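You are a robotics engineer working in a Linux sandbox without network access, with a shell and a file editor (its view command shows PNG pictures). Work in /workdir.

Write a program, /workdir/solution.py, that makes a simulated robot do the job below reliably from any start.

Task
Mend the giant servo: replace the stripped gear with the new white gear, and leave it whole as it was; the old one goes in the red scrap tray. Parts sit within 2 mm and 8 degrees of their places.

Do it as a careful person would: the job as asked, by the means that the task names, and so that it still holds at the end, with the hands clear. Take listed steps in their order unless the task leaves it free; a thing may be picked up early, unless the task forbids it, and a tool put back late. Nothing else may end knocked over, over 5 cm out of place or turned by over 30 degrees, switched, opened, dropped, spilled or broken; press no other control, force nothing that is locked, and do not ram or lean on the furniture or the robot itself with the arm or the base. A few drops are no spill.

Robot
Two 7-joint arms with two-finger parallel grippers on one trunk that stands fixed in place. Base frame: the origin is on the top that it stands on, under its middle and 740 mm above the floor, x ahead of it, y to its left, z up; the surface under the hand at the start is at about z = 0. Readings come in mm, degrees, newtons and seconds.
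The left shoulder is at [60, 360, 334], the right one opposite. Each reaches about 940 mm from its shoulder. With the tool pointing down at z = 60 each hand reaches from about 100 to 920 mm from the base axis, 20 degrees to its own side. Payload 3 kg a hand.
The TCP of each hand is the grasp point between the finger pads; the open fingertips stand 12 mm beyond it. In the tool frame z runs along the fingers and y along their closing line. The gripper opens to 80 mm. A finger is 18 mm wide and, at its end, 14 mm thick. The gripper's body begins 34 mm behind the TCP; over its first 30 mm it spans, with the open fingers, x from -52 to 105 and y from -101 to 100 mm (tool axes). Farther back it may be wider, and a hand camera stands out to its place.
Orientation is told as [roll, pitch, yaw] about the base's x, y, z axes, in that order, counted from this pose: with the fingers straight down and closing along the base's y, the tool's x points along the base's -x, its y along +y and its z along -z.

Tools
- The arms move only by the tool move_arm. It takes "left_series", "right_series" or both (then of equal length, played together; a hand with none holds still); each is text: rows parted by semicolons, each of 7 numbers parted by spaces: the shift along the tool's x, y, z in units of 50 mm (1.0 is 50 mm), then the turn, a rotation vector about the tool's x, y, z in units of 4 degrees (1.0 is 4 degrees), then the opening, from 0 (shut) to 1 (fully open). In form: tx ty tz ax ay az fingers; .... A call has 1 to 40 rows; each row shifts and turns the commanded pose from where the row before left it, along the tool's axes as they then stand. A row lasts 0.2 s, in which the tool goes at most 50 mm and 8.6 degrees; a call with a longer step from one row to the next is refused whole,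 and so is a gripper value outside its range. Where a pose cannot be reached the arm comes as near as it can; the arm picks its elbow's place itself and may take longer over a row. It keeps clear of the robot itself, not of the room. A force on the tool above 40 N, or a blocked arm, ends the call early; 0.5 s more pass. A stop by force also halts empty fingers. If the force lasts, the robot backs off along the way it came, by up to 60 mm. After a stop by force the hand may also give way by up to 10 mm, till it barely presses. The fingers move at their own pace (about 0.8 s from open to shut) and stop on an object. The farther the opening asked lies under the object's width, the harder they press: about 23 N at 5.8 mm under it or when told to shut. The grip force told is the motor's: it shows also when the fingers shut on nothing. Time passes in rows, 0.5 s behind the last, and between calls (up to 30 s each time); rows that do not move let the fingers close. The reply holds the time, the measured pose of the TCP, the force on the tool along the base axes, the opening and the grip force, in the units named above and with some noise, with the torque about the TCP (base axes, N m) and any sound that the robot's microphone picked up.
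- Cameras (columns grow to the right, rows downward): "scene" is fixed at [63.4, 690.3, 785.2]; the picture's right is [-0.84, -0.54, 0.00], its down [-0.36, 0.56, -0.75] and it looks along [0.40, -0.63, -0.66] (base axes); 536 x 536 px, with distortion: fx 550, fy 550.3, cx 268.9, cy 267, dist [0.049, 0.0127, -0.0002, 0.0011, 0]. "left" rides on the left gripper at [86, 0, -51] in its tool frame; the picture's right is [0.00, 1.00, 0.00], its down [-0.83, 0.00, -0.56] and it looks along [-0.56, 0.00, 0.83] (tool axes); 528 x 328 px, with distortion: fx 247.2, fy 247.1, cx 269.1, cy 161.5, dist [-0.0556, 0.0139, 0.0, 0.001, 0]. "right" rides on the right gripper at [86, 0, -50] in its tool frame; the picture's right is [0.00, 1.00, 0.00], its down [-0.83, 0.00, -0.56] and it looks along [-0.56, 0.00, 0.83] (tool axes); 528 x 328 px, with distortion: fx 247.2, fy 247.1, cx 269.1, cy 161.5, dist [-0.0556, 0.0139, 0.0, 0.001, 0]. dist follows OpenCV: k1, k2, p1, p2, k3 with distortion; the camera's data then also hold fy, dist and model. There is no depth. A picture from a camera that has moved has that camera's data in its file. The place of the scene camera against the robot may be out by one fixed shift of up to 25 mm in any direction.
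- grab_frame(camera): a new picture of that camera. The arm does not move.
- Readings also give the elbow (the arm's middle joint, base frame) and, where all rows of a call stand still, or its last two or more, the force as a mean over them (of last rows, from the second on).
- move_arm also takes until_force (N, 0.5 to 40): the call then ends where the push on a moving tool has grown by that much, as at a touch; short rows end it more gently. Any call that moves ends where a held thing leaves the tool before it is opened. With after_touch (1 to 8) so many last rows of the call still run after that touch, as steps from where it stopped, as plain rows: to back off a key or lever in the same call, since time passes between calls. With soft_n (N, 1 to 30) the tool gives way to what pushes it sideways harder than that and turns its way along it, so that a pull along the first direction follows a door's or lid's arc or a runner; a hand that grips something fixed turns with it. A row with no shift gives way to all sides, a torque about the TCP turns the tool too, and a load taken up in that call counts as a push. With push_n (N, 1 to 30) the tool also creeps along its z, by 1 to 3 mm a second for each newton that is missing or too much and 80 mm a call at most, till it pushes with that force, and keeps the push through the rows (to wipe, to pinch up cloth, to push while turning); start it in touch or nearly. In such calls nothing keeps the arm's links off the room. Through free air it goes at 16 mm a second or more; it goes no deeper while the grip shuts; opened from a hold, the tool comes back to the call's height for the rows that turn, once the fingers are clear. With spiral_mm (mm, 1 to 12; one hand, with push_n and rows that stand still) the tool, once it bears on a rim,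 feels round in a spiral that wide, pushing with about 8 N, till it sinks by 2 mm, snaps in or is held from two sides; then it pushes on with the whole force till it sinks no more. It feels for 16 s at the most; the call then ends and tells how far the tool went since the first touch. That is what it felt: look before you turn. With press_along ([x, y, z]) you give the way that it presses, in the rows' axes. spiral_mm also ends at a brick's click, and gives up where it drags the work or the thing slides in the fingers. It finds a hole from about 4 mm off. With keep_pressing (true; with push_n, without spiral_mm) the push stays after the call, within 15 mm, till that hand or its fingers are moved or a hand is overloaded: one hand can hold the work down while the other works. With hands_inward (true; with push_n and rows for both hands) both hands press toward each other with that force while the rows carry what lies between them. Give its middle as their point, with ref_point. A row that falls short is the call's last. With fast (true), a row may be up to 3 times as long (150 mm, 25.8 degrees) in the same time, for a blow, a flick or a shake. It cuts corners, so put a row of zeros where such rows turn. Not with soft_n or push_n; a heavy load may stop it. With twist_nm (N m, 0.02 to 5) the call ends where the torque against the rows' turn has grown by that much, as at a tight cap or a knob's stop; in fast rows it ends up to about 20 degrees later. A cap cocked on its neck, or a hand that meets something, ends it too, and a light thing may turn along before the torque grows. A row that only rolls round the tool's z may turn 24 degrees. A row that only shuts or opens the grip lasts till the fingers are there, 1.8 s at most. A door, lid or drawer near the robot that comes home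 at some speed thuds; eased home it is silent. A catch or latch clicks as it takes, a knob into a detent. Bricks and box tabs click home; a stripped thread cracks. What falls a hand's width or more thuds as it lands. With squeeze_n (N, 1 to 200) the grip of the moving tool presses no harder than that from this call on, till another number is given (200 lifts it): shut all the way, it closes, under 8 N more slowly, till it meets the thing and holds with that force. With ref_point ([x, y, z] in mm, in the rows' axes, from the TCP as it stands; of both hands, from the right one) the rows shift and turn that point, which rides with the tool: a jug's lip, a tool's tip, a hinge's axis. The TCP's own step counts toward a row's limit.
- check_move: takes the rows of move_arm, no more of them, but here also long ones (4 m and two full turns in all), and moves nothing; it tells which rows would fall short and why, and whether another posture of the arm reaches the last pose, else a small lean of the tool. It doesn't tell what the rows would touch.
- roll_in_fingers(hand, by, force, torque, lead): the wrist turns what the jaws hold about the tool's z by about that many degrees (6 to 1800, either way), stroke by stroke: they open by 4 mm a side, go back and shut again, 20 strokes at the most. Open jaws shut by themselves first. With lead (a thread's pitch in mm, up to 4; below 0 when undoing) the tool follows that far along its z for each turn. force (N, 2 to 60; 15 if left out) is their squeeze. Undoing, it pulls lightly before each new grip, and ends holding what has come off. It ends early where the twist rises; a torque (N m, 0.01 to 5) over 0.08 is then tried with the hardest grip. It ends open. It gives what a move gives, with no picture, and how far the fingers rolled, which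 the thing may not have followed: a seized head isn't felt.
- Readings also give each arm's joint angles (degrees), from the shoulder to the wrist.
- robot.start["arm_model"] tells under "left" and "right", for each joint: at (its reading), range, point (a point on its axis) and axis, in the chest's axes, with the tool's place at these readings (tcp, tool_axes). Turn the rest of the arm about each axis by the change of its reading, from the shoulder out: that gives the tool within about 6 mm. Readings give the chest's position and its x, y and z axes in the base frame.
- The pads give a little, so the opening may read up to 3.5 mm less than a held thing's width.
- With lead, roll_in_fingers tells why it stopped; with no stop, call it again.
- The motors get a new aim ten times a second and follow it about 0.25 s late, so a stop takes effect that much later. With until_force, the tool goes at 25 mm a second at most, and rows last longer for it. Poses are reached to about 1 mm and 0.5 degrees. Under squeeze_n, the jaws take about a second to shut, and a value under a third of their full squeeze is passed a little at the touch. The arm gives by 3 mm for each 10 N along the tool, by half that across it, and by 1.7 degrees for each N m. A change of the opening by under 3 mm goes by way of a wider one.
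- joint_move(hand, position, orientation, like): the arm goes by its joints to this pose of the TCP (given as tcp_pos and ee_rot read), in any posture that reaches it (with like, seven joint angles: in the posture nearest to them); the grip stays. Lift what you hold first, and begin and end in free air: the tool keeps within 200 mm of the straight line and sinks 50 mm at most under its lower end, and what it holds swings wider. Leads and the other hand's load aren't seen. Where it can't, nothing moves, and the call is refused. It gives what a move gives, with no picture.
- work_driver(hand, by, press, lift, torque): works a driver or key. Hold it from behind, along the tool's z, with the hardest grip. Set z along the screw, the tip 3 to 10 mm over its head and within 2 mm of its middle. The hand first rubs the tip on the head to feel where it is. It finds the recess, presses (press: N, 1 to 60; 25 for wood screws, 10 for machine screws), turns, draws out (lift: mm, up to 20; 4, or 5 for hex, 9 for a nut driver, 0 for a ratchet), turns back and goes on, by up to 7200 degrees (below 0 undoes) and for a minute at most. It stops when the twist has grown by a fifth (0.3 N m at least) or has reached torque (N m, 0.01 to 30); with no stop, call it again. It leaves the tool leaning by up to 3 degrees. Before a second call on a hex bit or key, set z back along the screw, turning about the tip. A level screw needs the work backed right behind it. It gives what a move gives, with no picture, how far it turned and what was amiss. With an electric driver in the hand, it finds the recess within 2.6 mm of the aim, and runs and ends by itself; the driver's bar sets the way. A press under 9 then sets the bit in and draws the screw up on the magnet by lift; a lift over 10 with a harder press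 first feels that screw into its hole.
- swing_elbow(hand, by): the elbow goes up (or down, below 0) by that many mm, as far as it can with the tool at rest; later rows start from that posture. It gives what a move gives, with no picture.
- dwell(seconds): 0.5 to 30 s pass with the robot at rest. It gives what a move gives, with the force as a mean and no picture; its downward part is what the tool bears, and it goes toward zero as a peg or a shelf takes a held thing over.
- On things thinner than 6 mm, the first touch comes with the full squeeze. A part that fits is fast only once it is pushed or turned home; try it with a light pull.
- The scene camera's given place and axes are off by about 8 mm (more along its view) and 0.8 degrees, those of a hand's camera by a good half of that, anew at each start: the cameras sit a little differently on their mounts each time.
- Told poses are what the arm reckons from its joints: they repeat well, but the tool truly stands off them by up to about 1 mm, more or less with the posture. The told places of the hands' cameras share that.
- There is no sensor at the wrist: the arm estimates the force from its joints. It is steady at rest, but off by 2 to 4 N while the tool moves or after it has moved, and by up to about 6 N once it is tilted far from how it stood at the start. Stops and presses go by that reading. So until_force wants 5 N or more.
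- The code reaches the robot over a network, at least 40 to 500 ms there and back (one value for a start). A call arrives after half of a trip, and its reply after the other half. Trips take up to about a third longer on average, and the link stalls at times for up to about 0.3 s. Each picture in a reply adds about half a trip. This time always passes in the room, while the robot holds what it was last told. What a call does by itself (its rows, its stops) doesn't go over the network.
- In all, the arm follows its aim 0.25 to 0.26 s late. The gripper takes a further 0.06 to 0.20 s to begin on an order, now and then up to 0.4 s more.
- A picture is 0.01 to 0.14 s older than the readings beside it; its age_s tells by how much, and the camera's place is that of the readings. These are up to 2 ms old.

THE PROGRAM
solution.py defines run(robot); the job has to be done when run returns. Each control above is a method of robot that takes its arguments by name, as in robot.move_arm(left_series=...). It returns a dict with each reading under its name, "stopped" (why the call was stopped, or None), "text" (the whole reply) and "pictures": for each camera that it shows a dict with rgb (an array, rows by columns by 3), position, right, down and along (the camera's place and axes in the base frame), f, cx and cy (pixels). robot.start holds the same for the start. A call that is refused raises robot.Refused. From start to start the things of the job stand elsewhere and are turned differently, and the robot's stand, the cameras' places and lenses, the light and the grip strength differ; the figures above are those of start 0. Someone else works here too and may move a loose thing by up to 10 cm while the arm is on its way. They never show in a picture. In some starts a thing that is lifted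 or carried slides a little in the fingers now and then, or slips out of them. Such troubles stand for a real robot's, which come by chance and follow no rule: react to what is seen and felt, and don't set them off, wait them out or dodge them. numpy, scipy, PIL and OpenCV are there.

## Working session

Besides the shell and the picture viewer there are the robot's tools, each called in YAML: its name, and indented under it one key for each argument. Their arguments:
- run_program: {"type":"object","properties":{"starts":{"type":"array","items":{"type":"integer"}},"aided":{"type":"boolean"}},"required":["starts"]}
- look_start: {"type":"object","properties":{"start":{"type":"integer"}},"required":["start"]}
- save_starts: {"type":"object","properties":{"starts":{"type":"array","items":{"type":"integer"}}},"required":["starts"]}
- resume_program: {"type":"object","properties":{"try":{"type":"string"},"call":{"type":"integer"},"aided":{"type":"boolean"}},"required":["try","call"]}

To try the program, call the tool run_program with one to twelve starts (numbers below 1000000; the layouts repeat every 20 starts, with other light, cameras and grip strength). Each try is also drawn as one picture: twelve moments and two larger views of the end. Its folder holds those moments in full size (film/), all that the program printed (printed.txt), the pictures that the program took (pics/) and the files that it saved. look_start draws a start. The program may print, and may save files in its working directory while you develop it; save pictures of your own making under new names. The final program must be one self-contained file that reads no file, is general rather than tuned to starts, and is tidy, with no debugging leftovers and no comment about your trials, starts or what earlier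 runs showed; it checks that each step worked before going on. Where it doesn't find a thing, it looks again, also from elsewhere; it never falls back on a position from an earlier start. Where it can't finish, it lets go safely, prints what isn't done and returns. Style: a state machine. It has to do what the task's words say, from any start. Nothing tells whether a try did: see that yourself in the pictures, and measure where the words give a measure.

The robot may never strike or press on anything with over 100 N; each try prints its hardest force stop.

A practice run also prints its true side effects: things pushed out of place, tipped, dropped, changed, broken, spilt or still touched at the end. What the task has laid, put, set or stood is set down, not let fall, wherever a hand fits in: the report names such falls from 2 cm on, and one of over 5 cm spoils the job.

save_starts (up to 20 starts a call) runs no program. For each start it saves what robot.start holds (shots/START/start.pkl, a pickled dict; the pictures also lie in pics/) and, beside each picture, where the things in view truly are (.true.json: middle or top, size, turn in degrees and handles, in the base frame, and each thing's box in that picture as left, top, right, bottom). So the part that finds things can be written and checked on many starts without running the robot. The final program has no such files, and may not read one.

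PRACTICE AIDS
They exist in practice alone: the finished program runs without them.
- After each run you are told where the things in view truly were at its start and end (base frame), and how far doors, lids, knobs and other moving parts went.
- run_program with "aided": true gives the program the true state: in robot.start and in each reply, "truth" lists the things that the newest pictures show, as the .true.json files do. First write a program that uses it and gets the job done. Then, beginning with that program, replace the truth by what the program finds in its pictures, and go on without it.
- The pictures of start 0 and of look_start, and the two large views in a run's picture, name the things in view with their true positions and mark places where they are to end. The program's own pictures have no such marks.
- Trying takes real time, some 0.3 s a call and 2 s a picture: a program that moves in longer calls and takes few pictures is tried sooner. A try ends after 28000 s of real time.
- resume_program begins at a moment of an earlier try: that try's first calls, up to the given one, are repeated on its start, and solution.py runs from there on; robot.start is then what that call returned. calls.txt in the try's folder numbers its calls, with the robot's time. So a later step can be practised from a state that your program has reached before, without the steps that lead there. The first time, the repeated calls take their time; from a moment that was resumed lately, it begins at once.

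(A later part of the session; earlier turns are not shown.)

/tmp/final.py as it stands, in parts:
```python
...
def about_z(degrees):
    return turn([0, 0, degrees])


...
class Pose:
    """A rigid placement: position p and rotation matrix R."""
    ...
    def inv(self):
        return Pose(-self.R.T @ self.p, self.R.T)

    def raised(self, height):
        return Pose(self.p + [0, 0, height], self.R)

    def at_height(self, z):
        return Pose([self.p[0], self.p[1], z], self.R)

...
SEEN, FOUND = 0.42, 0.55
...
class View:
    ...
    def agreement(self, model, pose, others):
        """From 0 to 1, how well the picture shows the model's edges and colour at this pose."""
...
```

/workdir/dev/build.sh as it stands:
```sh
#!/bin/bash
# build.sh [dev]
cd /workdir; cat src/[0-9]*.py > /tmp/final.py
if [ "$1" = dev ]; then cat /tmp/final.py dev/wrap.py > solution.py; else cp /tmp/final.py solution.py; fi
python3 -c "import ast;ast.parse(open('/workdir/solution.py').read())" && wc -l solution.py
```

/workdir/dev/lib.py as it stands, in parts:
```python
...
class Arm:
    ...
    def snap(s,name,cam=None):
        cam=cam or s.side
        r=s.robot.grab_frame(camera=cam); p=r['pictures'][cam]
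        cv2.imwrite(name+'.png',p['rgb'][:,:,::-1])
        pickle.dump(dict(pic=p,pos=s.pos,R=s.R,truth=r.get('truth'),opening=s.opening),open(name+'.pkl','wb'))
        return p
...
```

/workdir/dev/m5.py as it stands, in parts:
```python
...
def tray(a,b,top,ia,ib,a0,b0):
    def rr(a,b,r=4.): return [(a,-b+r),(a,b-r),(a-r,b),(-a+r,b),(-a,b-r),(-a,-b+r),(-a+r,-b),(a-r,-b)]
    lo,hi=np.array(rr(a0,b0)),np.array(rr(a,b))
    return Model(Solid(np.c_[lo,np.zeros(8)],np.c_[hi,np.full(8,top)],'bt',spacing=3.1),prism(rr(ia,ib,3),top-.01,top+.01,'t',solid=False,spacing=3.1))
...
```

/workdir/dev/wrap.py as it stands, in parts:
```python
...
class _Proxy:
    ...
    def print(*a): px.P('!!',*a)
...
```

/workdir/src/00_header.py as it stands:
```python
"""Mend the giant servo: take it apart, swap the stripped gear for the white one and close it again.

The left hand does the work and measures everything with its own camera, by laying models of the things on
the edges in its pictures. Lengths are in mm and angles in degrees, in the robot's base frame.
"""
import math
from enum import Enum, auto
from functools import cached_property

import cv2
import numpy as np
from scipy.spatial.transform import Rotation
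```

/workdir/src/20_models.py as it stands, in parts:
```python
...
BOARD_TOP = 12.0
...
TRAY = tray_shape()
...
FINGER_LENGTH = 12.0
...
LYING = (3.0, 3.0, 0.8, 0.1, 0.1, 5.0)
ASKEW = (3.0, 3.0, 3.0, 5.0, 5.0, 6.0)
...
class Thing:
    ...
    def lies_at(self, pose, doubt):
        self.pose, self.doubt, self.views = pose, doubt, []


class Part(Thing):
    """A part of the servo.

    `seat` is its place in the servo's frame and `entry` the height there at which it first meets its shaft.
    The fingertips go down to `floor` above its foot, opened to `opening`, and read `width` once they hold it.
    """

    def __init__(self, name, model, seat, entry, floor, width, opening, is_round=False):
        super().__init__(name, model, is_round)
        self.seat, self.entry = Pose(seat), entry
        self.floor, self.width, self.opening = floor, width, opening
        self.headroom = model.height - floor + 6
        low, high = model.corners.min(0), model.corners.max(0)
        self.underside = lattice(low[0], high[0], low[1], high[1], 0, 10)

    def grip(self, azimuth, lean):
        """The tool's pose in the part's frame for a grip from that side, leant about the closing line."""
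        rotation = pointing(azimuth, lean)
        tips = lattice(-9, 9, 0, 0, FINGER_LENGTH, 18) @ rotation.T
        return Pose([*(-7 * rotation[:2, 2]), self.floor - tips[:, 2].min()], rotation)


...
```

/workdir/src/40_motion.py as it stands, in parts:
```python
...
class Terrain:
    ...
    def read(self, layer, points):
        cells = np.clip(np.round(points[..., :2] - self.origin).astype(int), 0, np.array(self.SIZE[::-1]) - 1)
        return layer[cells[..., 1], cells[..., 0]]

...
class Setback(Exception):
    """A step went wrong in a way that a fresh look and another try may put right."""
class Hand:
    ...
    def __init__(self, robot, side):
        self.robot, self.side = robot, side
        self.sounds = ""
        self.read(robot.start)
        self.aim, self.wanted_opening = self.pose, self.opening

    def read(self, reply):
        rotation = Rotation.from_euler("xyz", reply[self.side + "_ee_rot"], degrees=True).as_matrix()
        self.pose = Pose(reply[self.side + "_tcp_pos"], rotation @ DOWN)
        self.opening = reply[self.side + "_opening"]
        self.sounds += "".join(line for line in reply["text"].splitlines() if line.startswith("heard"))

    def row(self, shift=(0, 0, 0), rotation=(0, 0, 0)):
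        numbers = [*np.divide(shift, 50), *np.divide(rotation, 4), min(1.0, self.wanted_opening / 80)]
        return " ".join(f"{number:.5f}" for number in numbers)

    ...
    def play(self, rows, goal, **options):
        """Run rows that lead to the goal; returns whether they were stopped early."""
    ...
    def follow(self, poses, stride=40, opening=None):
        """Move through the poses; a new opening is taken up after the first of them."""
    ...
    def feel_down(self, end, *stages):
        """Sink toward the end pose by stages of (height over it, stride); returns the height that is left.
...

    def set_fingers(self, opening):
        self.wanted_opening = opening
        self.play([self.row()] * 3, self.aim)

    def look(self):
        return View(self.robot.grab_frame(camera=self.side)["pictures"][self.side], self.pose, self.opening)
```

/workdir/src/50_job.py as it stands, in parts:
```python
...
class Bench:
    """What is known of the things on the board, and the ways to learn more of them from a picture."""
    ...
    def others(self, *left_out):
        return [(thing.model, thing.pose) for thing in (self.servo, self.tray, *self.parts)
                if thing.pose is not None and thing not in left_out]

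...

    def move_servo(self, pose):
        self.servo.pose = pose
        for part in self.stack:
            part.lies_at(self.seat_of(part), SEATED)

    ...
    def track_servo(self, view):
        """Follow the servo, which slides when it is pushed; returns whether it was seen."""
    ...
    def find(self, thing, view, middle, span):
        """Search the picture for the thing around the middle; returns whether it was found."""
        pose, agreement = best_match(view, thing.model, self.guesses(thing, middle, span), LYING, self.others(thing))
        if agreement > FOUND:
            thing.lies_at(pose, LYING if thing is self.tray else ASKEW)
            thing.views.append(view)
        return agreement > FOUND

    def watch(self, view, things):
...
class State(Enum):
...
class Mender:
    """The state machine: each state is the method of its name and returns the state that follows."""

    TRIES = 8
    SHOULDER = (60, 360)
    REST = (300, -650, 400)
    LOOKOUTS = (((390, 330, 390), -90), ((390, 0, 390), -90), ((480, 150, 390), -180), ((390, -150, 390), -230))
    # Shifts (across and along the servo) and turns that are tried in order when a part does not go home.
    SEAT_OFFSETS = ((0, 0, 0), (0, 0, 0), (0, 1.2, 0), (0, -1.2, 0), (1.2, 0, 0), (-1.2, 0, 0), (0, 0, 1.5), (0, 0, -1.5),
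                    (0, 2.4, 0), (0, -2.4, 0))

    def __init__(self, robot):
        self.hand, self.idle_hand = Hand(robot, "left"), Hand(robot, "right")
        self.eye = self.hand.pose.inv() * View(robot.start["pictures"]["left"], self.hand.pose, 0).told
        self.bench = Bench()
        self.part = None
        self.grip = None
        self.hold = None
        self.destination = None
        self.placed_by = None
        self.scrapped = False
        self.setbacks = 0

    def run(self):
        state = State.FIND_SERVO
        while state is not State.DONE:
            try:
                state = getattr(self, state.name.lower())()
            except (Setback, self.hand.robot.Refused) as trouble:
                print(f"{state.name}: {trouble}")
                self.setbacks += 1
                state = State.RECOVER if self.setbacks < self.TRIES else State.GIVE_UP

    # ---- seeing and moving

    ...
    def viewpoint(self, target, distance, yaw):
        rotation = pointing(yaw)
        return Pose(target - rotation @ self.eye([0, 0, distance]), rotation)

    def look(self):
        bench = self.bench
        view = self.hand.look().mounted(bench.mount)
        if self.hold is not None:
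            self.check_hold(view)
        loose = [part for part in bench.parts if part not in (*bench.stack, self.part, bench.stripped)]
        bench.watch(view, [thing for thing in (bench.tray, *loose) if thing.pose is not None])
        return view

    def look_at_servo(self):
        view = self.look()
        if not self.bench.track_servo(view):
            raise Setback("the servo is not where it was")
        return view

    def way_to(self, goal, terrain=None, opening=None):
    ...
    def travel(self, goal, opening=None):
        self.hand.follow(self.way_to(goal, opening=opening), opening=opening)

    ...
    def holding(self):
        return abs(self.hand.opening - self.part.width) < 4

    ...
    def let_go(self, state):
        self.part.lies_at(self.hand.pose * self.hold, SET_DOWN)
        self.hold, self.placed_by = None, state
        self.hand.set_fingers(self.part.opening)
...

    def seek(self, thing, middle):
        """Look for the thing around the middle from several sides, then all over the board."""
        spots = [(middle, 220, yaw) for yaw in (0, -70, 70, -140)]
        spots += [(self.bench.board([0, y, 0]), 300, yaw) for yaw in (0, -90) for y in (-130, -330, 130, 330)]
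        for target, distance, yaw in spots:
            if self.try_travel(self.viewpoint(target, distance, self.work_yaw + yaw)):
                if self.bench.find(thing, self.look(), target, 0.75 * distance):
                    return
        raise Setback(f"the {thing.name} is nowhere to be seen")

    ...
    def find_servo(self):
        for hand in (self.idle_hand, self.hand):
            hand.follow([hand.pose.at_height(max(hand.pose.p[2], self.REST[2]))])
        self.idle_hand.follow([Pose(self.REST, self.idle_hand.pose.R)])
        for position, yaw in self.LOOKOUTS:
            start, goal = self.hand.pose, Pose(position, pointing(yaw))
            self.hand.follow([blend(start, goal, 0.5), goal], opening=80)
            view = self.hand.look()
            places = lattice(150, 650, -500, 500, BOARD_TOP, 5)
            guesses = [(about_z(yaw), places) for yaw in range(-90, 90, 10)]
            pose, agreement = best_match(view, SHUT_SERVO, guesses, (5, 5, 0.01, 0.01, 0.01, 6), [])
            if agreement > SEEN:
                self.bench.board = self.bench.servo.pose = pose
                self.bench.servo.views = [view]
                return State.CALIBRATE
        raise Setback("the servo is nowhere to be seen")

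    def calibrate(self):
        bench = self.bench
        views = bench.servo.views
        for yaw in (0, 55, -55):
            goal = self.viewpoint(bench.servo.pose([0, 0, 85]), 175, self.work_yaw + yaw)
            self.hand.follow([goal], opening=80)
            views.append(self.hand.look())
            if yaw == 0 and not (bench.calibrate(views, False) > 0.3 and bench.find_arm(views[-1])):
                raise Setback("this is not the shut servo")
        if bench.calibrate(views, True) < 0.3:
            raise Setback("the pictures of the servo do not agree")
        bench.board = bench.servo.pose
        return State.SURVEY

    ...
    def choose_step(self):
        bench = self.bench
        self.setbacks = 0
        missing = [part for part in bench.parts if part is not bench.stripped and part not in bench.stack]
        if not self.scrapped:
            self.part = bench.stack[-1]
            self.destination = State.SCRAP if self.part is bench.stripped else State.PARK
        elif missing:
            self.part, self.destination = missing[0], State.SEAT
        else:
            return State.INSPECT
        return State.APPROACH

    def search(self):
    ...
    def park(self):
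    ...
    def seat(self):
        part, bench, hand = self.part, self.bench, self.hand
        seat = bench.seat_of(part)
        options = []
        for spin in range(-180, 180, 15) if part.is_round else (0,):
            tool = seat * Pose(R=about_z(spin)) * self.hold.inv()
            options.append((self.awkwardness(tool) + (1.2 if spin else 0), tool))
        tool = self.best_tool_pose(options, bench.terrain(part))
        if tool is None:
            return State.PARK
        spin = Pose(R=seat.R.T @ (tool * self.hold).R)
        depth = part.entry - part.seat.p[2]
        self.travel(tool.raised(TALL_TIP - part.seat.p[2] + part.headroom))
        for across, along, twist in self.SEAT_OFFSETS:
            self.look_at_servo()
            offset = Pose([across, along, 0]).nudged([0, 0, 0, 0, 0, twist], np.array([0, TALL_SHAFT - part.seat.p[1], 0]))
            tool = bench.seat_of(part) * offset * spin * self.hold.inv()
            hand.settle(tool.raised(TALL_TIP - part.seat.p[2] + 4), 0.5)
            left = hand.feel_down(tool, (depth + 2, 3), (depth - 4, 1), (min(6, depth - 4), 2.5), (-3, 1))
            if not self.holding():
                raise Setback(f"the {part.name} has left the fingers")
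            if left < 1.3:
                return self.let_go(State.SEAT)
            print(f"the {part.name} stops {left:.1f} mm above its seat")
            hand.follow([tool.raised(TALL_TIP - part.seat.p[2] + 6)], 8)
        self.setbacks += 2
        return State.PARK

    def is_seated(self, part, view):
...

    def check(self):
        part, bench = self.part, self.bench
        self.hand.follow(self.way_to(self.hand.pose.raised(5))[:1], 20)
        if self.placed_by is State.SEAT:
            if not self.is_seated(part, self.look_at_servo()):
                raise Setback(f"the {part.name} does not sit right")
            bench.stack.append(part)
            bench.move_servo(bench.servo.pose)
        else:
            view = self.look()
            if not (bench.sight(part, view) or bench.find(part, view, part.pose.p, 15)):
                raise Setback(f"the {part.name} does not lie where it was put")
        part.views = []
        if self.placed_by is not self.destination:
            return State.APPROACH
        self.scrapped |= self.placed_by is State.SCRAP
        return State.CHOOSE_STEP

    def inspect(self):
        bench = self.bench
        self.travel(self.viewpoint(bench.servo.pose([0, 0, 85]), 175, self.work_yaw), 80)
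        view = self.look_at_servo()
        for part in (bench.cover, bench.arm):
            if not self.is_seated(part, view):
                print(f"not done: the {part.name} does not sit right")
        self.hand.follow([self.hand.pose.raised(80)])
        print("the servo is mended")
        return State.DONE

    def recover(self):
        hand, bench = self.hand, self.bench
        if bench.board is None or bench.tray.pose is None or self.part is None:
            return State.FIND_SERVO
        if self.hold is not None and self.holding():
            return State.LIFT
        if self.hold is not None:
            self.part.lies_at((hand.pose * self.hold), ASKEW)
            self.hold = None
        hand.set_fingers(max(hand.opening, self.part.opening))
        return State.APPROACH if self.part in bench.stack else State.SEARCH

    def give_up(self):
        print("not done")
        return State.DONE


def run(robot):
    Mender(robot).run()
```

```bash
cd /workdir && cat > dev/lg.sh <<'E'
#!/bin/bash
# lg.sh run 'from pattern' nlines
awk -v p="$2" '$0~p{f=1} f' /workdir/runs/$1/log.txt | sed 's/ STOP stopped in row \([0-9]*\) (left hand): the force on the tool changed */ TOUCH\1 /; s/ servo \[[^]]*\] [-0-9.]*$//' | cut -c1-${W:-170} | head -${3:-30}
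E
chmod +x dev/lg.sh; dev/lg.sh 019_start28 '== scrap' 22; dev/lg.sh 019_start28 '== seat gear cover' 18; dev/lg.sh 019_start37 '== seat gear cover' 28
```

```text
== scrap stripped gear t120 cpu5
   #80 t123.1 l 7r   [228.4, 124.1, 124.7] [0.0, -0.1, -89.7] F [0.3, 2.0, 0.5] op 10.8 gf 26.4  
   #81 picture
      ag: strip 0.77, strip 0.77, strip 0.77, strip 0.66, tray 0.80, white 0.83, tray 0.80, tray 0.80
   #82 t125.5 l 4r   [228.6, 123.5, 70.2] [0.2, -0.3, -89.7] F [-0.2, 1.8, 1.4] op 10.8 gf 26.4  ["left hand out of reach, approached as far as the arm can: row 3 (row 3:
   -> stripped gear at [228.1 123.9 106.1] yaw 0.2 tilt 0.1 | true [228.0, 123.0] z52.0 yaw 0.0 tilt 0 hold [-0.13 -0.27 18.58]
!! SCRAP: a move fell short
== recover stripped gear t126 cpu5
   -> stripped gear at [228.1 123.9 106.1] yaw 0.2 tilt 0.1 | true [228.0, 123.0] z52.0 yaw 0.0 tilt 0 hold [-0.13 -0.27 18.58]
== lift stripped gear t126 cpu5
   #83 t126.4 l 1r   [228.6, 123.5, 70.2] [0.1, -0.3, -89.7] F [-0.4, 1.5, 1.4] op 10.8 gf 27.3  
   #84 picture
      ag: strip 0.73, strip 0.72, strip 0.72, strip 0.60, tray 0.77
   -> stripped gear at [228.3 123.1  51.8] yaw 0.2 tilt 0.2 | true [228.0, 123.0] z52.0 yaw 0.0 tilt 0 hold [-0.32 -0.37 18.34]
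== scrap stripped gear t126 cpu5
   #85 check: left hand would fall short: row 2, 3 (row 2: the arm would meet the robot's body; short by 12.0 mm and 0.0 degrees; another posture of the arm reaches
   #86 check: left hand would fall short: row 2, 5 (row 2: the arm would meet the robot's body; short by 12.0 mm and 7.0 degrees; another posture of the arm reaches
   #87 check: left hand would fall short: row 2, 3, 4, 5, 13 (row 2: the arm would meet the robot's body; short by 3.0 mm and 7.0 degrees; another posture of the ar
   #88 check: left hand would fall short: row 5 (row 5: the arm would meet the robot's body; short by 31.0 mm and 0.0 degrees; another posture of the arm reaches th
   #89 check: left hand would fall short: row 2, 8 (row 2: the arm would meet the robot's body; short by 5.0 mm and 7.0 degrees; another posture of the arm reaches 
   #90 check: left hand would fall short: row 2, 3, 4, 5, 6, 14, 15 (row 2: the arm would meet the robot's body; short by 3.0 mm and 7.0 degrees; another posture of
   #92 t130.3 l 8r   [226.2, 121.6, 126.9] [0.1, 9.9, -129.2] F [-1.3, 1.6, 0.8] op 10.8 gf 27.1  
== seat gear cover t242 cpu8
   #178 t245.6 l 13r   [356.1, 189.2, 175.7] [-0.3, 0.0, -89.7] F [-0.4, 0.4, -0.1] op 39.5 gf 27.1  
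   #179 picture
      ag: cover 0.77, cover 0.77, cover 0.59, cover 0.51, servo 0.70
   #180 t247.4 l 4r   [356.9, 189.6, 149.5] [0.0, 0.3, -89.7] F [-0.7, 0.6, 1.6] op 39.5 gf 27.4  
   #181 t254.1 l 32r U [356.6, 189.7, 96.3] [0.0, 0.3, -89.7] F [-0.3, 1.2, 0.7] op 39.5 gf 26.8 TOUCH30 
   #182 t255.6 l 3r   [356.7, 189.7, 96.3] [0.0, 0.3, -89.7] F [-1.0, 1.3, 1.0] op 57.7 gf 0.0  
   -> gear cover at [356.6 190.5  70.5] yaw 0.4 tilt 0.3 | true [357.0, 191.0] z70.0 yaw 0.0 tilt 0 hold 
== check gear cover t256 cpu8
   #183 t256.8 l 3r   [357.0, 190.4, 135.8] [-0.2, -0.1, -89.7] F [0.0, -0.4, 0.9] op 57.7 gf 0.1  
   #184 picture
      ag: tray 0.93, servo 0.72, cover 0.79
   -> gear cover at [356.2 191.1  70.2] yaw 0.3 tilt 0.0 | true [357.0, 191.0] z70.0 yaw 0.0 tilt 0 hold 
== choose_step gear cover t257 cpu8
== approach servo arm t257 cpu8
   #187 t260.6 l 10r   [376.9, -55.2, 92.1] [0.2, -0.3, -90.0] F [-0.8, 1.9, 0.8] op 33.6 gf 0.0  
   #188 picture
      ag: arm 0.94, arm 0.94
== seat gear cover t249 cpu8
   #179 t253.5 l 15r   [358.2, 141.6, 173.8] [0.1, -0.2, -89.8] F [-1.6, 0.3, 0.0] op 39.6 gf 33.6  
   #180 picture
      ag: cover 0.89, cover 0.89, cover 0.56, cover 0.59, servo 0.73
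   #181 t255.3 l 4r   [357.7, 140.5, 148.0] [0.1, -0.2, -89.8] F [-0.2, -0.2, -1.6] op 39.6 gf 32.5  
   #182 t256.4 l 2r   [357.7, 140.5, 148.1] [0.3, 0.2, -89.8] F [0.3, -0.5, -2.0] op 39.6 gf 32.4  
   #183 t257.5 l 2r   [357.6, 140.5, 148.0] [0.8, 0.0, -89.8] F [0.4, -1.0, -2.0] op 39.6 gf 32.4  
   #184 t263.2 l 32r U [357.3, 141.5, 101.0] [0.7, 0.0, -89.8] F [-2.7, 0.2, 0.6] op 39.6 gf 33.2 TOUCH25 
   #185 t264.6 l 9r U [357.2, 141.4, 101.0] [0.3, -0.1, -89.8] F [-1.9, 0.6, 1.2] op 39.6 gf 32.7 TOUCH3 
!! the gear cover stops 5.9 mm above its seat
   #186 t266.9 l 8r   [356.8, 140.6, 149.4] [0.3, -0.1, -89.8] F [0.2, -0.4, -0.8] op 39.6 gf 32.9  
   #187 picture
      ag: cover 0.87, cover 0.87, cover 0.54, cover 0.61, servo 0.77
   #188 t268.3 l 2r   [357.0, 140.5, 147.9] [0.4, -0.1, -89.3] F [0.0, 0.6, -1.1] op 39.6 gf 33.0  
   #189 t274.3 l 32r U [357.1, 140.2, 98.5] [0.3, -0.1, -89.4] F [-3.1, -1.0, -2.1] op 39.6 gf 33.0 TOUCH26 
   #190 t276.2 l 7r U [356.9, 140.7, 95.7] [0.3, -0.2, -89.6] F [-3.2, 1.3, -1.2] op 39.6 gf 33.0 TOUCH6 ['heard: snap']
   #191 t277.9 l 3r   [357.4, 141.2, 96.3] [0.5, 0.2, -89.7] F [-1.8, -0.2, -0.5] op 57.6 gf 0.0  
   -> gear cover at [357.2 140.4  70.8] yaw 0.3 tilt 0.3 | true [357.0, 141.0] z70.0 yaw 1.0 tilt 0 hold 
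== check gear cover t278 cpu8
   #192 t279.2 l 3r   [357.6, 140.6, 135.9] [1.1, 0.4, -89.6] F [0.0, 1.0, 0.7] op 57.6 gf 0.1  
   #193 picture
      ag: servo 0.76, cover 0.89
   -> gear cover at [357.  141.   70.2] yaw 0.3 tilt 0.0 | true [357.0, 141.0] z70.0 yaw 1.0 tilt 0 hold 
== choose_step gear cover t279 cpu8
== approach servo arm t279 cpu8
   #196 t282.6 l 10r   [377.3, -84.7, 90.8] [0.1, 0.1, -90.2] F [-1.7, 0.5, -1.0] op 33.6 gf 0.1  
   #197 picture
      ag: tray 0.86, arm 0.94, arm 0.94
```

```bash
cd /workdir && sed -n 178,184p runs/019_start28/calls.txt; cat > solution.py <<'E'
def run(robot):
    def show(tag,r):
        print(tag,r['time'],r['left_tcp_pos'],r['left_ft_force'],r['left_opening'],r['stopped'],[l for l in r['text'].split('\n') if not l.startswith(('time','left','right','chest'))])
    show('start',robot.start)
    Z='0 0 0 0 0 0 0'
    for n in (6,10,14,20,28):
        r=robot.move_arm(left_series=';'.join([Z]*6),push_n=n); show(n,r)
        if 'snap' in r['text']: break
    for k in range(8):
        r=robot.move_arm(left_series='0 0 -0.01 0 0 0 0;'+Z+';'+Z); show('pull',r)
E
```

```text
178 245.6 s move_arm
179 245.7 s grab_frame
180 247.4 s move_arm
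181 254.1 s move_arm
182 255.6 s move_arm
183 256.8 s move_arm
184 257.0 s grab_frame
```

resume_program:
  try: "019_start28"
  call: 181
  aided: true

```text
start 28: the program ran to its end; ended at 266 s after 9 calls; force stops 0; side effects: gears cover is still touched; picture: runs/020_start28/film.png
truly, at the start (base frame, mm): white gear middle [287.0, 30.0, 27.0], turned -90.0 degrees; gear cover middle [357.0, 190.0, 89.0], turned -90.0 degrees; red servo arm middle [357.0, 206.0, 117.0], turned -90.0 degrees; red scrap tray top [228.0, 123.0, 16.0], turned 114.0 degrees; servo leaflet middle [637.0, 209.0, 133.0], turned -90.0 degrees; clamped giant servo middle [357.0, 190.0, 66.0], turned -90.0 degrees; servo project board middle [357.0, 190.0, 14.0], turned -90.0 degrees
truly, at the end (base frame, mm): gear cover middle [357.0, 191.0, 92.0], turned -90.0 degrees; red servo arm middle [377.0, -10.0, 19.0], turned -90.0 degrees; stripped gear middle [228.0, 124.0, 23.0], turned -130.0 degrees; red scrap tray top [228.0, 123.0, 16.0], turned 114.0 degrees; clamped giant servo middle [357.0, 191.0, 66.0], turned -90.0 degrees; servo project board middle [357.0, 190.0, 14.0], turned -90.0 degrees; red scrap tray middle [228.0, 123.0, 23.0], turned 114.0 degrees; servo leaflet middle [637.0, 209.0, 133.0], turned -90.0 degrees; white signal plug middle [387.0, -592.0, 5.0], turned -90.0 degrees
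start 254.1 [356.6, 189.9, 96.2] [-0.3, 1.2, 0.7] 39.5 stopped in row 30 (left hand): the force on the tool changed by as much as was asked; the commanded pose now lies on the row's line, as far along as the tool got ["stopped in row 30 (left hand): the force on the tool changed by as much as was asked; the commanded pose now lies on the row's line, as far along as the tool got"]
6 255.9 [356.5, 190.1, 95.8] [-5.0, 3.9, 11.5] 39.5 None ['heard: snap']
pull 257.2 [356.5, 190.1, 95.8] [-0.4, 1.2, 2.3] 39.5 None []
pull 258.5 [356.5, 190.1, 95.8] [-0.6, 1.0, 2.3] 39.5 None []
pull 259.8 [356.7, 189.7, 96.9] [-0.5, 1.2, 2.0] 39.5 None ['heard: pop']
pull 261.0 [356.7, 189.8, 96.9] [-0.5, 1.2, 2.2] 39.5 None []
pull 262.3 [356.9, 189.9, 98.0] [-0.1, 0.3, 1.0] 39.5 None []
pull 263.6 [356.8, 189.9, 97.9] [0.0, 0.4, 0.7] 39.5 None []
pull 264.9 [356.9, 189.9, 98.9] [0.5, 1.0, 0.5] 39.5 None []
pull 266.1 [356.9, 189.9, 98.9] [0.7, 0.9, 0.4] 39.5 None []
```

```bash
cd /workdir
python3 - <<'E'
def sub(p,a,b,n=1):
    s=open(p).read(); assert s.count(a)>=1,(p,a); open(p,'w').write(s.replace(a,b) if n==0 else s.replace(a,b,n))
m='src/40_motion.py'
sub(m,'''        self.sounds = ""
''','''        self.heard_snap = False
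''')
sub(m,'''        self.sounds += "".join(line for line in reply["text"].splitlines() if line.startswith("heard"))
''','''        sounds = "".join(line for line in reply["text"].splitlines() if line.startswith("heard"))
        if "snap" in sounds or "pop" in sounds:
            self.heard_snap = sounds.rfind("snap") > sounds.rfind("pop")
''')
sub(m,'''    def set_fingers(self, opening):''','''    def press_home(self):
        """Push along the fingers, harder each time, until a catch is heard to snap."""
        for force in (7, 12, 18):
            if not self.heard_snap:
                self.play([self.row()] * 4, self.aim, push_n=force)
                self.aim = self.pose

    def set_fingers(self, opening):''')
o='src/20_models.py'
sub(o,'''    `seat` is its place in the servo's frame and `entry` the height there at which it first meets its shaft.
''','''    `seat` is its place in the servo's frame and `entry` the height there at which it first meets its shaft.
    Gears lie loose on their shafts; the other parts snap home.
''')
j='src/50_job.py'
sub(j,'''            if left < 1.3:
                return self.let_go(State.SEAT)
''','''            if left < 2.5 and not part.is_round:
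                hand.press_home()
            if left < 1.3 if part.is_round else hand.heard_snap:
                return self.let_go(State.SEAT)
''')
sub(j,'''        depth = part.entry - part.seat.p[2]
''','''        depth = part.entry - part.seat.p[2]
        hand.heard_snap = False
''')
sub(j,"(1.2 if spin else 0), tool))","(6 if spin else 0), tool))")
sub(j,'''            if not self.is_seated(part, self.look_at_servo()):
''','''            if not (self.is_seated(part, self.look_at_servo()) and (part.is_round or self.hand.heard_snap)):
''')
sub(j,'''    TRIES = 8
''','''    PATIENCE = 70  # states that one step may take
''')
sub(j,'''        self.scrapped = False
        self.setbacks = 0
''','''        self.scrapped = False
        self.to_come_off = {self.bench.stripped}
        self.inspections = 0
        self.effort = 0
''')
sub(j,'''            try:
                state = getattr(self, state.name.lower())()
            except (Setback, self.hand.robot.Refused) as trouble:
                print(f"{state.name}: {trouble}")
                self.setbacks += 1
                state = State.RECOVER if self.setbacks < self.TRIES else State.GIVE_UP
''','''            self.effort += 1
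            if self.effort > self.PATIENCE:
                state = State.GIVE_UP
            try:
                state = getattr(self, state.name.lower())()
            except self.troubles as trouble:
                print(f"{state.name}: {trouble}")
                state = State.RECOVER
''')
sub(j,'''        self.bench = Bench()
''','''        self.troubles = (Setback, robot.Refused)
        self.bench = Bench()
''')
sub(j,'''        self.setbacks = 0
        missing = [part for part in bench.parts if part is not bench.stripped and part not in bench.stack]
        if not self.scrapped:
            self.part = bench.stack[-1]
            self.destination = State.SCRAP if self.part is bench.stripped else State.PARK
        elif missing:
''','''        self.effort = 0
        self.to_come_off &= set(bench.stack)
        missing = [part for part in bench.parts if part is not bench.stripped and part not in bench.stack]
        if self.to_come_off or not self.scrapped:
            self.part = bench.stack[-1] if self.to_come_off else bench.stripped
            self.destination = State.SCRAP if self.part is bench.stripped else State.PARK
        elif missing:
''')
sub(j,'''        self.setbacks += 2
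''','''        self.effort += 15
''')
s=open(j).read()
a=s.index('    def inspect(self):'); b=s.index('def run(robot):')
s=s[:a]+'''    def inspect(self):
        bench = self.bench
        self.part = bench.stripped
        self.seek(bench.tray, bench.tray.pose.p)
        self.seek(bench.stripped, bench.tray.pose.p)
        self.scrapped = bench.is_in_tray(bench.stripped)
        self.travel(self.viewpoint(bench.servo.pose([0, 0, 85]), 175, self.work_yaw), 80)
        view = self.look_at_servo()
        self.to_come_off = {part for part in (bench.cover, bench.arm) if not self.is_seated(part, view)}
        if self.to_come_off or not self.scrapped:
            self.inspections += 1
            return State.CHOOSE_STEP if self.inspections < 3 else State.GIVE_UP
        self.hand.follow([self.hand.pose.raised(80)])
        print("the servo is mended")
        return State.DONE

    def recover(self):
        hand, bench = self.hand, self.bench
        if self.part is None:
            return State.FIND_SERVO if bench.board is None else State.SURVEY
        if self.hold is not None and self.holding():
            return State.LIFT
        if self.hold is not None:
            self.part.lies_at(hand.pose * self.hold, ASKEW)
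            self.hold = None
        hand.set_fingers(max(hand.opening, self.part.opening))
        if self.destination is State.INSPECT:
            return State.INSPECT
        return State.APPROACH if self.part in bench.stack else State.SEARCH

    def give_up(self):
        hand, bench = self.hand, self.bench
        if self.hold is not None and self.holding():
            with suppress(*self.troubles):
                self.park()
        with suppress(*self.troubles):
            if self.hold is not None and self.holding():
                hand.feel_down(hand.aim.at_height(BOARD_TOP + FINGER_LENGTH), (0, 1.5))
                hand.set_fingers(self.part.opening)
            hand.follow([hand.pose.at_height(max(hand.pose.p[2], 250))], 20)
        if not self.scrapped:
            print("not done: the stripped gear is not in the scrap tray")
        for part in bench.parts:
            if part is not bench.stripped and (part not in bench.stack or part in self.to_come_off):
                print(f"not done: the {part.name} is not in its place")
        return State.DONE


'''+s[b:]
open(j,'w').write(s)
sub(j,'''        else:
            return State.INSPECT
        return State.APPROACH''','''        else:
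            self.part, self.destination = bench.stripped, State.INSPECT
            return State.INSPECT
        return State.APPROACH''')
sub(j,'''        bench = self.bench
        self.part = bench.stripped
        self.seek(bench.tray, bench.tray.pose.p)
        self.seek(bench.stripped, bench.tray.pose.p)
        self.scrapped = bench.is_in_tray(bench.stripped)
''','''        bench = self.bench
        view = self.seek(bench.tray, bench.tray.pose.p)
        if not bench.find(bench.stripped, view, bench.tray.pose.p, 50):
            self.seek(bench.stripped, bench.tray.pose.p)
        self.scrapped = bench.is_in_tray(bench.stripped)
''')
sub(j,'''        """Look for the thing around the middle from several sides, then all over the board."""''','''        """Look for the thing around the middle from several sides, then all over the board; returns the view."""''')
sub(j,'''                if self.bench.find(thing, self.look(), target, 0.75 * distance):
                    return
''','''                view = self.look()
                if self.bench.find(thing, view, target, 0.75 * distance):
                    return view
''')
sub(j,'''    def move_servo(self, pose):''','''    def is_in_tray(self, part):
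        x, y, z = self.tray.pose.inv()(part.pose(part.model.centre))
        return abs(x) < 32 and abs(y) < 42 and z < TRAY.height

    def move_servo(self, pose):''')
sub(j,'''        self.scrapped |= self.placed_by is State.SCRAP
''','''        if part is bench.stripped:
            self.scrapped = bench.is_in_tray(part)
''')
sub(j,'''        if agreement > FOUND:
            thing.lies_at(pose, LYING if thing is self.tray else ASKEW)
            thing.views.append(view)
        return agreement > FOUND
''','''        if agreement < FOUND:
            return False
        flipped = pose * Pose(R=about_z(180))
        if view.agreement(thing.model, flipped, self.others(thing)) > agreement + 0.03:
            pose = flipped
        thing.lies_at(pose, ASKEW if isinstance(thing, Part) else LYING)
        thing.views.append(view)
        if thing is self.servo:
            self.move_servo(pose)
        return True
''')
sub(j,'''        if not self.bench.track_servo(view):
            raise Setback("the servo is not where it was")
''','''        if not self.bench.track_servo(view):
            self.seek(self.bench.servo, self.bench.servo.pose.p)
            raise Setback("the servo was not where it had been")
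''')
sub(j,'''        bench.board = bench.servo.pose
        return State.SURVEY''','''        bench.board = bench.servo.pose
        return State.SURVEY''')
sub(j,"self.bench.board = self.bench.servo.pose = pose","self.bench.servo.pose = pose")
sub('src/00_header.py','import math\n','import math\nfrom contextlib import suppress\n')
E
cat > dev/sum.py <<'E'
import sys,glob,re
for d in sorted(sum([glob.glob('/workdir/runs/%s*'%p) for p in sys.argv[1:]],[])):
    L=open(d+'/log.txt').read().split('\n'); out=[]; n=0; seats=[]
    for i,l in enumerate(L):
        m=re.match(r'\s+#(\d+)',l)
        if m: n=m.group(1)
        if l.startswith('!!'): out.append('#%s %s'%(n,l[3:]))
        if ' P [' in l: out.append('#%s press'%n)
        if 'heard' in l and 'pop' not in l and 'snap' not in l: out.append('#%s %s'%(n,l[l.index('heard'):]))
    print(d.split('/')[-1],L[-2][7:],'|','; '.join(out).replace('the ',''))
E
dev/build.sh dev
```

```text
1342 solution.py
```

run_program:
  starts: [21,22,23,25,26,27,29,30,32,33]
  aided: true

```text
start 21: the program ran to its end; ended at 485 s after 396 calls; force stops 0; side effects: none; picture: runs/021_start21/film.png
truly, at the start (base frame, mm): white gear middle [237.0, -70.0, 27.0], turned -90.0 degrees; gear cover middle [307.0, 90.0, 89.0], turned -90.0 degrees; red servo arm middle [307.0, 106.0, 117.0], turned -90.0 degrees; red scrap tray top [338.0, -90.0, 16.0], turned 85.0 degrees; servo leaflet middle [589.0, 90.0, 133.0], turned -90.0 degrees; red scrap tray middle [338.0, -90.0, 23.0], turned 85.0 degrees; clamped giant servo middle [307.0, 90.0, 66.0], turned -90.0 degrees; servo project board middle [307.0, 90.0, 14.0], turned -90.0 degrees
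truly, at the end (base frame, mm): gear cover middle [303.0, 96.0, 89.0], turned -89.0 degrees; red servo arm middle [303.0, 111.0, 117.0], turned -89.0 degrees; stripped gear middle [337.0, -90.0, 23.0], turned -90.0 degrees; red scrap tray top [338.0, -90.0, 16.0], turned 84.0 degrees; clamped giant servo middle [303.0, 96.0, 66.0], turned -89.0 degrees; servo project board middle [307.0, 90.0, 14.0], turned -90.0 degrees; red scrap tray middle [338.0, -90.0, 23.0], turned 84.0 degrees; servo leaflet middle [589.0, 90.0, 133.0], turned -90.0 degrees; white signal plug middle [337.0, -692.0, 5.0], turned -90.0 degrees

start 22: the program ran to its end; ended at 266 s after 193 calls; force stops 0; side effects: none; picture: runs/021_start22/film.png
truly, at the start (base frame, mm): white gear middle [287.0, -20.0, 27.0], turned -90.0 degrees; gear cover middle [357.0, 140.0, 89.0], turned -90.0 degrees; red servo arm middle [357.0, 156.0, 117.0], turned -90.0 degrees; red scrap tray top [298.0, -111.0, 16.0], turned 136.0 degrees; servo leaflet middle [646.0, 156.0, 133.0], turned -90.0 degrees; clamped giant servo middle [357.0, 140.0, 66.0], turned -90.0 degrees; red scrap tray middle [298.0, -111.0, 23.0], turned 136.0 degrees; servo project board middle [357.0, 140.0, 14.0], turned -90.0 degrees
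truly, at the end (base frame, mm): gear cover middle [356.0, 141.0, 89.0], turned -90.0 degrees; red servo arm middle [356.0, 157.0, 117.0], turned -90.0 degrees; stripped gear middle [298.0, -109.0, 23.0], turned -70.0 degrees; red scrap tray top [298.0, -111.0, 16.0], turned 136.0 degrees; clamped giant servo middle [356.0, 141.0, 66.0], turned -90.0 degrees; servo project board middle [357.0, 140.0, 14.0], turned -90.0 degrees; servo leaflet middle [646.0, 156.0, 133.0], turned -90.0 degrees; red scrap tray middle [298.0, -111.0, 23.0], turned 136.0 degrees; white signal plug middle [387.0, -642.0, 5.0], turned -90.0 degrees

start 23: the program ran to its end; ended at 551 s after 530 calls; force stops 0; side effects: none; picture: runs/021_start23/film.png
truly, at the start (base frame, mm): white gear middle [287.0, -20.0, 27.0], turned -90.0 degrees; gear cover middle [357.0, 140.0, 89.0], turned -90.0 degrees; red servo arm middle [357.0, 156.0, 117.0], turned -90.0 degrees; red scrap tray top [387.0, -140.0, 16.0], turned -90.0 degrees; red scrap tray middle [387.0, -140.0, 23.0], turned -90.0 degrees; servo leaflet middle [636.0, 173.0, 133.0], turned -90.0 degrees; clamped giant servo middle [357.0, 140.0, 66.0], turned -90.0 degrees; servo project board middle [357.0, 140.0, 14.0], turned -90.0 degrees
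truly, at the end (base frame, mm): gear cover middle [357.0, 142.0, 89.0], turned -90.0 degrees; red servo arm middle [357.0, 157.0, 117.0], turned -90.0 degrees; stripped gear middle [387.0, -139.0, 23.0], turned -90.0 degrees; red scrap tray top [387.0, -140.0, 16.0], turned -90.0 degrees; clamped giant servo middle [357.0, 142.0, 66.0], turned -90.0 degrees; servo project board middle [357.0, 140.0, 14.0], turned -90.0 degrees; servo leaflet middle [636.0, 173.0, 133.0], turned -90.0 degrees; red scrap tray middle [387.0, -140.0, 23.0], turned -90.0 degrees; white signal plug middle [387.0, -642.0, 5.0], turned -90.0 degrees

start 25: the program ran to its end; ended at 500 s after 381 calls; force stops 0; side effects: none; picture: runs/021_start25/film.png
truly, at the start (base frame, mm): white gear middle [287.0, -20.0, 27.0], turned -90.0 degrees; gear cover middle [357.0, 140.0, 89.0], turned -90.0 degrees; red servo arm middle [357.0, 156.0, 117.0], turned -90.0 degrees; red scrap tray top [389.0, -16.0, 16.0], turned -5.0 degrees; servo leaflet middle [644.0, 156.0, 133.0], turned -91.0 degrees; red scrap tray middle [389.0, -16.0, 23.0], turned -5.0 degrees; clamped giant servo middle [357.0, 140.0, 66.0], turned -90.0 degrees; servo project board middle [357.0, 140.0, 14.0], turned -90.0 degrees
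truly, at the end (base frame, mm): gear cover middle [356.0, 141.0, 89.0], turned -90.0 degrees; red servo arm middle [356.0, 156.0, 117.0], turned -90.0 degrees; stripped gear middle [390.0, -16.0, 23.0], turned -112.0 degrees; red scrap tray top [389.0, -16.0, 16.0], turned -5.0 degrees; clamped giant servo middle [356.0, 141.0, 66.0], turned -90.0 degrees; servo project board middle [357.0, 140.0, 14.0], turned -90.0 degrees; red scrap tray middle [389.0, -16.0, 23.0], turned -5.0 degrees; servo leaflet middle [644.0, 156.0, 133.0], turned -91.0 degrees; white signal plug middle [387.0, -642.0, 5.0], turned -90.0 degrees

start 26: the program ran to its end; ended at 314 s after 209 calls; force stops 0; side effects: none; picture: runs/021_start26/film.png
truly, at the start (base frame, mm): white gear middle [237.0, -120.0, 27.0], turned -90.0 degrees; gear cover middle [307.0, 40.0, 89.0], turned -90.0 degrees; red servo arm middle [307.0, 56.0, 117.0], turned -90.0 degrees; red scrap tray top [222.0, -211.0, 16.0], turned 62.0 degrees; servo leaflet middle [600.0, 37.0, 133.0], turned -90.0 degrees; red scrap tray middle [222.0, -211.0, 23.0], turned 62.0 degrees; clamped giant servo middle [307.0, 40.0, 66.0], turned -90.0 degrees; servo project board middle [307.0, 40.0, 14.0], turned -90.0 degrees
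truly, at the end (base frame, mm): gear cover middle [306.0, 41.0, 89.0], turned -90.0 degrees; red servo arm middle [306.0, 57.0, 117.0], turned -89.0 degrees; stripped gear middle [223.0, -211.0, 23.0], turned -90.0 degrees; red scrap tray top [222.0, -211.0, 16.0], turned 62.0 degrees; clamped giant servo middle [306.0, 41.0, 66.0], turned -90.0 degrees; servo project board middle [307.0, 40.0, 14.0], turned -90.0 degrees; servo leaflet middle [600.0, 37.0, 133.0], turned -90.0 degrees; red scrap tray middle [222.0, -211.0, 23.0], turned 62.0 degrees; white signal plug middle [337.0, -742.0, 5.0], turned -90.0 degrees

start 27: the program ran to its end; ended at 403 s after 280 calls; force stops 0; side effects: none; picture: runs/021_start27/film.png
truly, at the start (base frame, mm): white gear middle [237.0, -20.0, 27.0], turned -90.0 degrees; gear cover middle [307.0, 140.0, 89.0], turned -90.0 degrees; red servo arm middle [307.0, 156.0, 117.0], turned -90.0 degrees; red scrap tray top [285.0, -102.0, 16.0], turned -18.0 degrees; servo leaflet middle [597.0, 135.0, 133.0], turned -90.0 degrees; red scrap tray middle [285.0, -102.0, 23.0], turned -18.0 degrees; clamped giant servo middle [307.0, 140.0, 66.0], turned -90.0 degrees; servo project board middle [307.0, 140.0, 14.0], turned -90.0 degrees
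truly, at the end (base frame, mm): gear cover middle [304.0, 143.0, 89.0], turned -89.0 degrees; red servo arm middle [303.0, 159.0, 117.0], turned -89.0 degrees; stripped gear middle [285.0, -101.0, 23.0], turned -90.0 degrees; red scrap tray top [285.0, -102.0, 16.0], turned -18.0 degrees; clamped giant servo middle [304.0, 143.0, 66.0], turned -89.0 degrees; servo project board middle [307.0, 140.0, 14.0], turned -90.0 degrees; servo leaflet middle [597.0, 135.0, 133.0], turned -90.0 degrees; red scrap tray middle [285.0, -102.0, 23.0], turned -18.0 degrees; white signal plug middle [337.0, -642.0, 5.0], turned -90.0 degrees

start 29: the program ran to its end; ended at 257 s after 190 calls; force stops 0; side effects: none; picture: runs/021_start29/film.png
truly, at the start (base frame, mm): white gear middle [287.0, -20.0, 27.0], turned -90.0 degrees; gear cover middle [357.0, 140.0, 89.0], turned -90.0 degrees; red servo arm middle [357.0, 156.0, 117.0], turned -90.0 degrees; red scrap tray top [298.0, -115.0, 16.0], turned -109.0 degrees; servo leaflet middle [640.0, 119.0, 133.0], turned -91.0 degrees; clamped giant servo middle [357.0, 140.0, 66.0], turned -90.0 degrees; servo project board middle [357.0, 140.0, 14.0], turned -90.0 degrees; red scrap tray middle [298.0, -115.0, 23.0], turned -109.0 degrees
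truly, at the end (base frame, mm): gear cover middle [357.0, 141.0, 89.0], turned -89.0 degrees; red servo arm middle [357.0, 156.0, 117.0], turned -90.0 degrees; stripped gear middle [299.0, -115.0, 23.0], turned -92.0 degrees; red scrap tray top [298.0, -115.0, 16.0], turned -109.0 degrees; clamped giant servo middle [357.0, 141.0, 66.0], turned -90.0 degrees; servo project board middle [357.0, 140.0, 14.0], turned -90.0 degrees; servo leaflet middle [640.0, 119.0, 133.0], turned -91.0 degrees; red scrap tray middle [298.0, -115.0, 23.0], turned -109.0 degrees; white signal plug middle [387.0, -642.0, 5.0], turned -90.0 degrees

start 30: the program ran to its end; ended at 265 s after 195 calls; force stops 0; side effects: none; picture: runs/021_start30/film.png
truly, at the start (base frame, mm): white gear middle [287.0, 30.0, 27.0], turned -90.0 degrees; gear cover middle [357.0, 190.0, 89.0], turned -90.0 degrees; red servo arm middle [357.0, 206.0, 117.0], turned -90.0 degrees; red scrap tray top [372.0, 0.0, 16.0], turned -176.0 degrees; servo leaflet middle [642.0, 169.0, 133.0], turned -90.0 degrees; red scrap tray middle [372.0, 0.0, 23.0], turned -176.0 degrees; clamped giant servo middle [357.0, 190.0, 66.0], turned -90.0 degrees; servo project board middle [357.0, 190.0, 14.0], turned -90.0 degrees
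truly, at the end (base frame, mm): gear cover middle [356.0, 191.0, 89.0], turned -90.0 degrees; red servo arm middle [356.0, 206.0, 117.0], turned -90.0 degrees; stripped gear middle [373.0, 0.0, 23.0], turned -90.0 degrees; red scrap tray top [372.0, 0.0, 16.0], turned -176.0 degrees; clamped giant servo middle [356.0, 191.0, 66.0], turned -90.0 degrees; servo project board middle [357.0, 190.0, 14.0], turned -90.0 degrees; red scrap tray middle [372.0, 0.0, 23.0], turned -176.0 degrees; servo leaflet middle [642.0, 169.0, 133.0], turned -90.0 degrees; white signal plug middle [387.0, -592.0, 5.0], turned -90.0 degrees

start 32: the program ran to its end; ended at 620 s after 1628 calls; force stops 0; side effects: none; picture: runs/021_start32/film.png
truly, at the start (base frame, mm): white gear middle [237.0, -120.0, 27.0], turned -90.0 degrees; gear cover middle [307.0, 40.0, 89.0], turned -90.0 degrees; red servo arm middle [307.0, 56.0, 117.0], turned -90.0 degrees; red scrap tray top [353.0, -96.0, 16.0], turned 95.0 degrees; red scrap tray middle [353.0, -96.0, 23.0], turned 95.0 degrees; servo leaflet middle [595.0, 39.0, 133.0], turned -91.0 degrees; clamped giant servo middle [307.0, 40.0, 66.0], turned -90.0 degrees; servo project board middle [307.0, 40.0, 14.0], turned -90.0 degrees
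truly, at the end (base frame, mm): black gear middle [307.0, 34.0, 80.0], turned -90.0 degrees; white gear middle [307.0, 56.0, 87.0], turned -87.0 degrees; brass gear middle [192.0, -367.0, 20.0], turned -90.0 degrees; output gear middle [207.0, -200.0, 25.0], turned -90.0 degrees; gear cover middle [368.0, -299.0, 31.0], turned -89.0 degrees; red servo arm middle [288.0, -220.0, 19.0], turned -96.0 degrees; red scrap tray middle [353.0, -96.0, 23.0], turned 95.0 degrees; white signal plug middle [337.0, -742.0, 5.0], turned -90.0 degrees

start 33: the program ran to its end; ended at 376 s after 341 calls; force stops 0; side effects: none; picture: runs/021_start33/film.png
truly, at the start (base frame, mm): white gear middle [287.0, -20.0, 27.0], turned -90.0 degrees; gear cover middle [357.0, 140.0, 89.0], turned -90.0 degrees; red servo arm middle [357.0, 156.0, 117.0], turned -90.0 degrees; red scrap tray top [387.0, -140.0, 16.0], turned -90.0 degrees; red scrap tray middle [387.0, -140.0, 23.0], turned -90.0 degrees; servo leaflet middle [641.0, 168.0, 133.0], turned -89.0 degrees; clamped giant servo middle [357.0, 140.0, 66.0], turned -90.0 degrees; servo project board middle [357.0, 140.0, 14.0], turned -90.0 degrees
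truly, at the end (base frame, mm): gear cover middle [357.0, 141.0, 89.0], turned -89.0 degrees; red servo arm middle [357.0, 156.0, 117.0], turned -90.0 degrees; stripped gear middle [387.0, -141.0, 23.0], turned -91.0 degrees; red scrap tray top [387.0, -140.0, 16.0], turned -90.0 degrees; clamped giant servo middle [357.0, 141.0, 66.0], turned -90.0 degrees; servo project board middle [357.0, 140.0, 14.0], turned -90.0 degrees; servo leaflet middle [641.0, 168.0, 133.0], turned -89.0 degrees; red scrap tray middle [387.0, -140.0, 23.0], turned -90.0 degrees; white signal plug middle [387.0, -642.0, 5.0], turned -90.0 degrees
```

```bash
cd /workdir; python3 dev/sum.py 021
```

```text
021_start21 t485 | #228 CHECK: gear cover does not sit right; #254 CHECK: gear cover does not sit right; #278 press; #279 press; #282 CHECK: gear cover does not sit right; #307 press; #308 press; #309 press; #312 CHECK: gear cover does not sit right; #338 press; #341 CHECK: gear cover does not sit right; #365 press; #366 press; #367 press; #387 press; #396 servo is mended
021_start22 t266 | #193 servo is mended
021_start23 t551 | #469 press; #470 press; #473 CHECK: gear cover does not sit right; #497 press; #521 press; #530 servo is mended
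021_start25 t500 | #349 CHECK: servo arm does not sit right; #381 servo is mended
021_start26 t314 | #127 brass gear has slid in fingers; #130 brass gear has slid in fingers; #196 servo arm stops 8.3 mm above its seat; #209 servo is mended
021_start27 t403 | #168 press; #169 press; #170 press; #170 gear cover stops 0.4 mm above its seat; #177 press; #178 press; #179 press; #179 gear cover stops 0.2 mm above its seat; #184 gear cover stops 5.1 mm above its seat; #192 CHECK: gear cover does not sit right; #220 press; #221 press; #222 press; #225 CHECK: gear cover does not sit right; #250 press; #251 press; #280 servo is mended
021_start29 t257 | #190 servo is mended
021_start30 t265 | #195 servo is mended
021_start32 t620 | #196 APPROACH: there is no room to grip brass gear; #261 APPROACH: there is no room to grip brass gear; #326 APPROACH: there is no room to grip brass gear; #391 APPROACH: there is no room to grip brass gear; #456 APPROACH: there is no room to grip brass gear; #521 APPROACH: there is no room to grip brass gear; #586 APPROACH: there is no room to grip brass gear; #651 APPROACH: there is no room to grip brass gear; #716 APPROACH: there is no room to grip brass gear; #781 APPROACH: there is no room to grip brass gear; #846 APPROACH: there is no room to grip brass gear; #911 APPROACH: there is no room to grip brass gear; #976 APPROACH: there is no room to grip brass gear; #1041 APPROACH: there is no room to grip brass gear; #1106 APPROACH: there is no room to grip brass gear; #1171 APPROACH: there is no room to grip brass gear; #1236 APPROACH: there is no room to grip brass gear; #1301 APPROACH: there is no room to grip brass gear; #1366 APPROACH: there is no room to grip brass gear; #1431 APPROACH: there is no room to grip brass gear; #1496 APPROACH: there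 is no room to grip brass gear; #1561 APPROACH: there is no room to grip brass gear; #1626 APPROACH: there is no room to grip brass gear; #1628 not done: brass gear is not in its place; #1628 not done: output gear is not in its place; #1628 not done: gear cover is not in its place; #1628 not done: servo arm is not in its place
021_start33 t376 | #283 press; #284 press; #300 APPROACH: there is no room to grip servo arm; #332 press; #341 servo is mended
```

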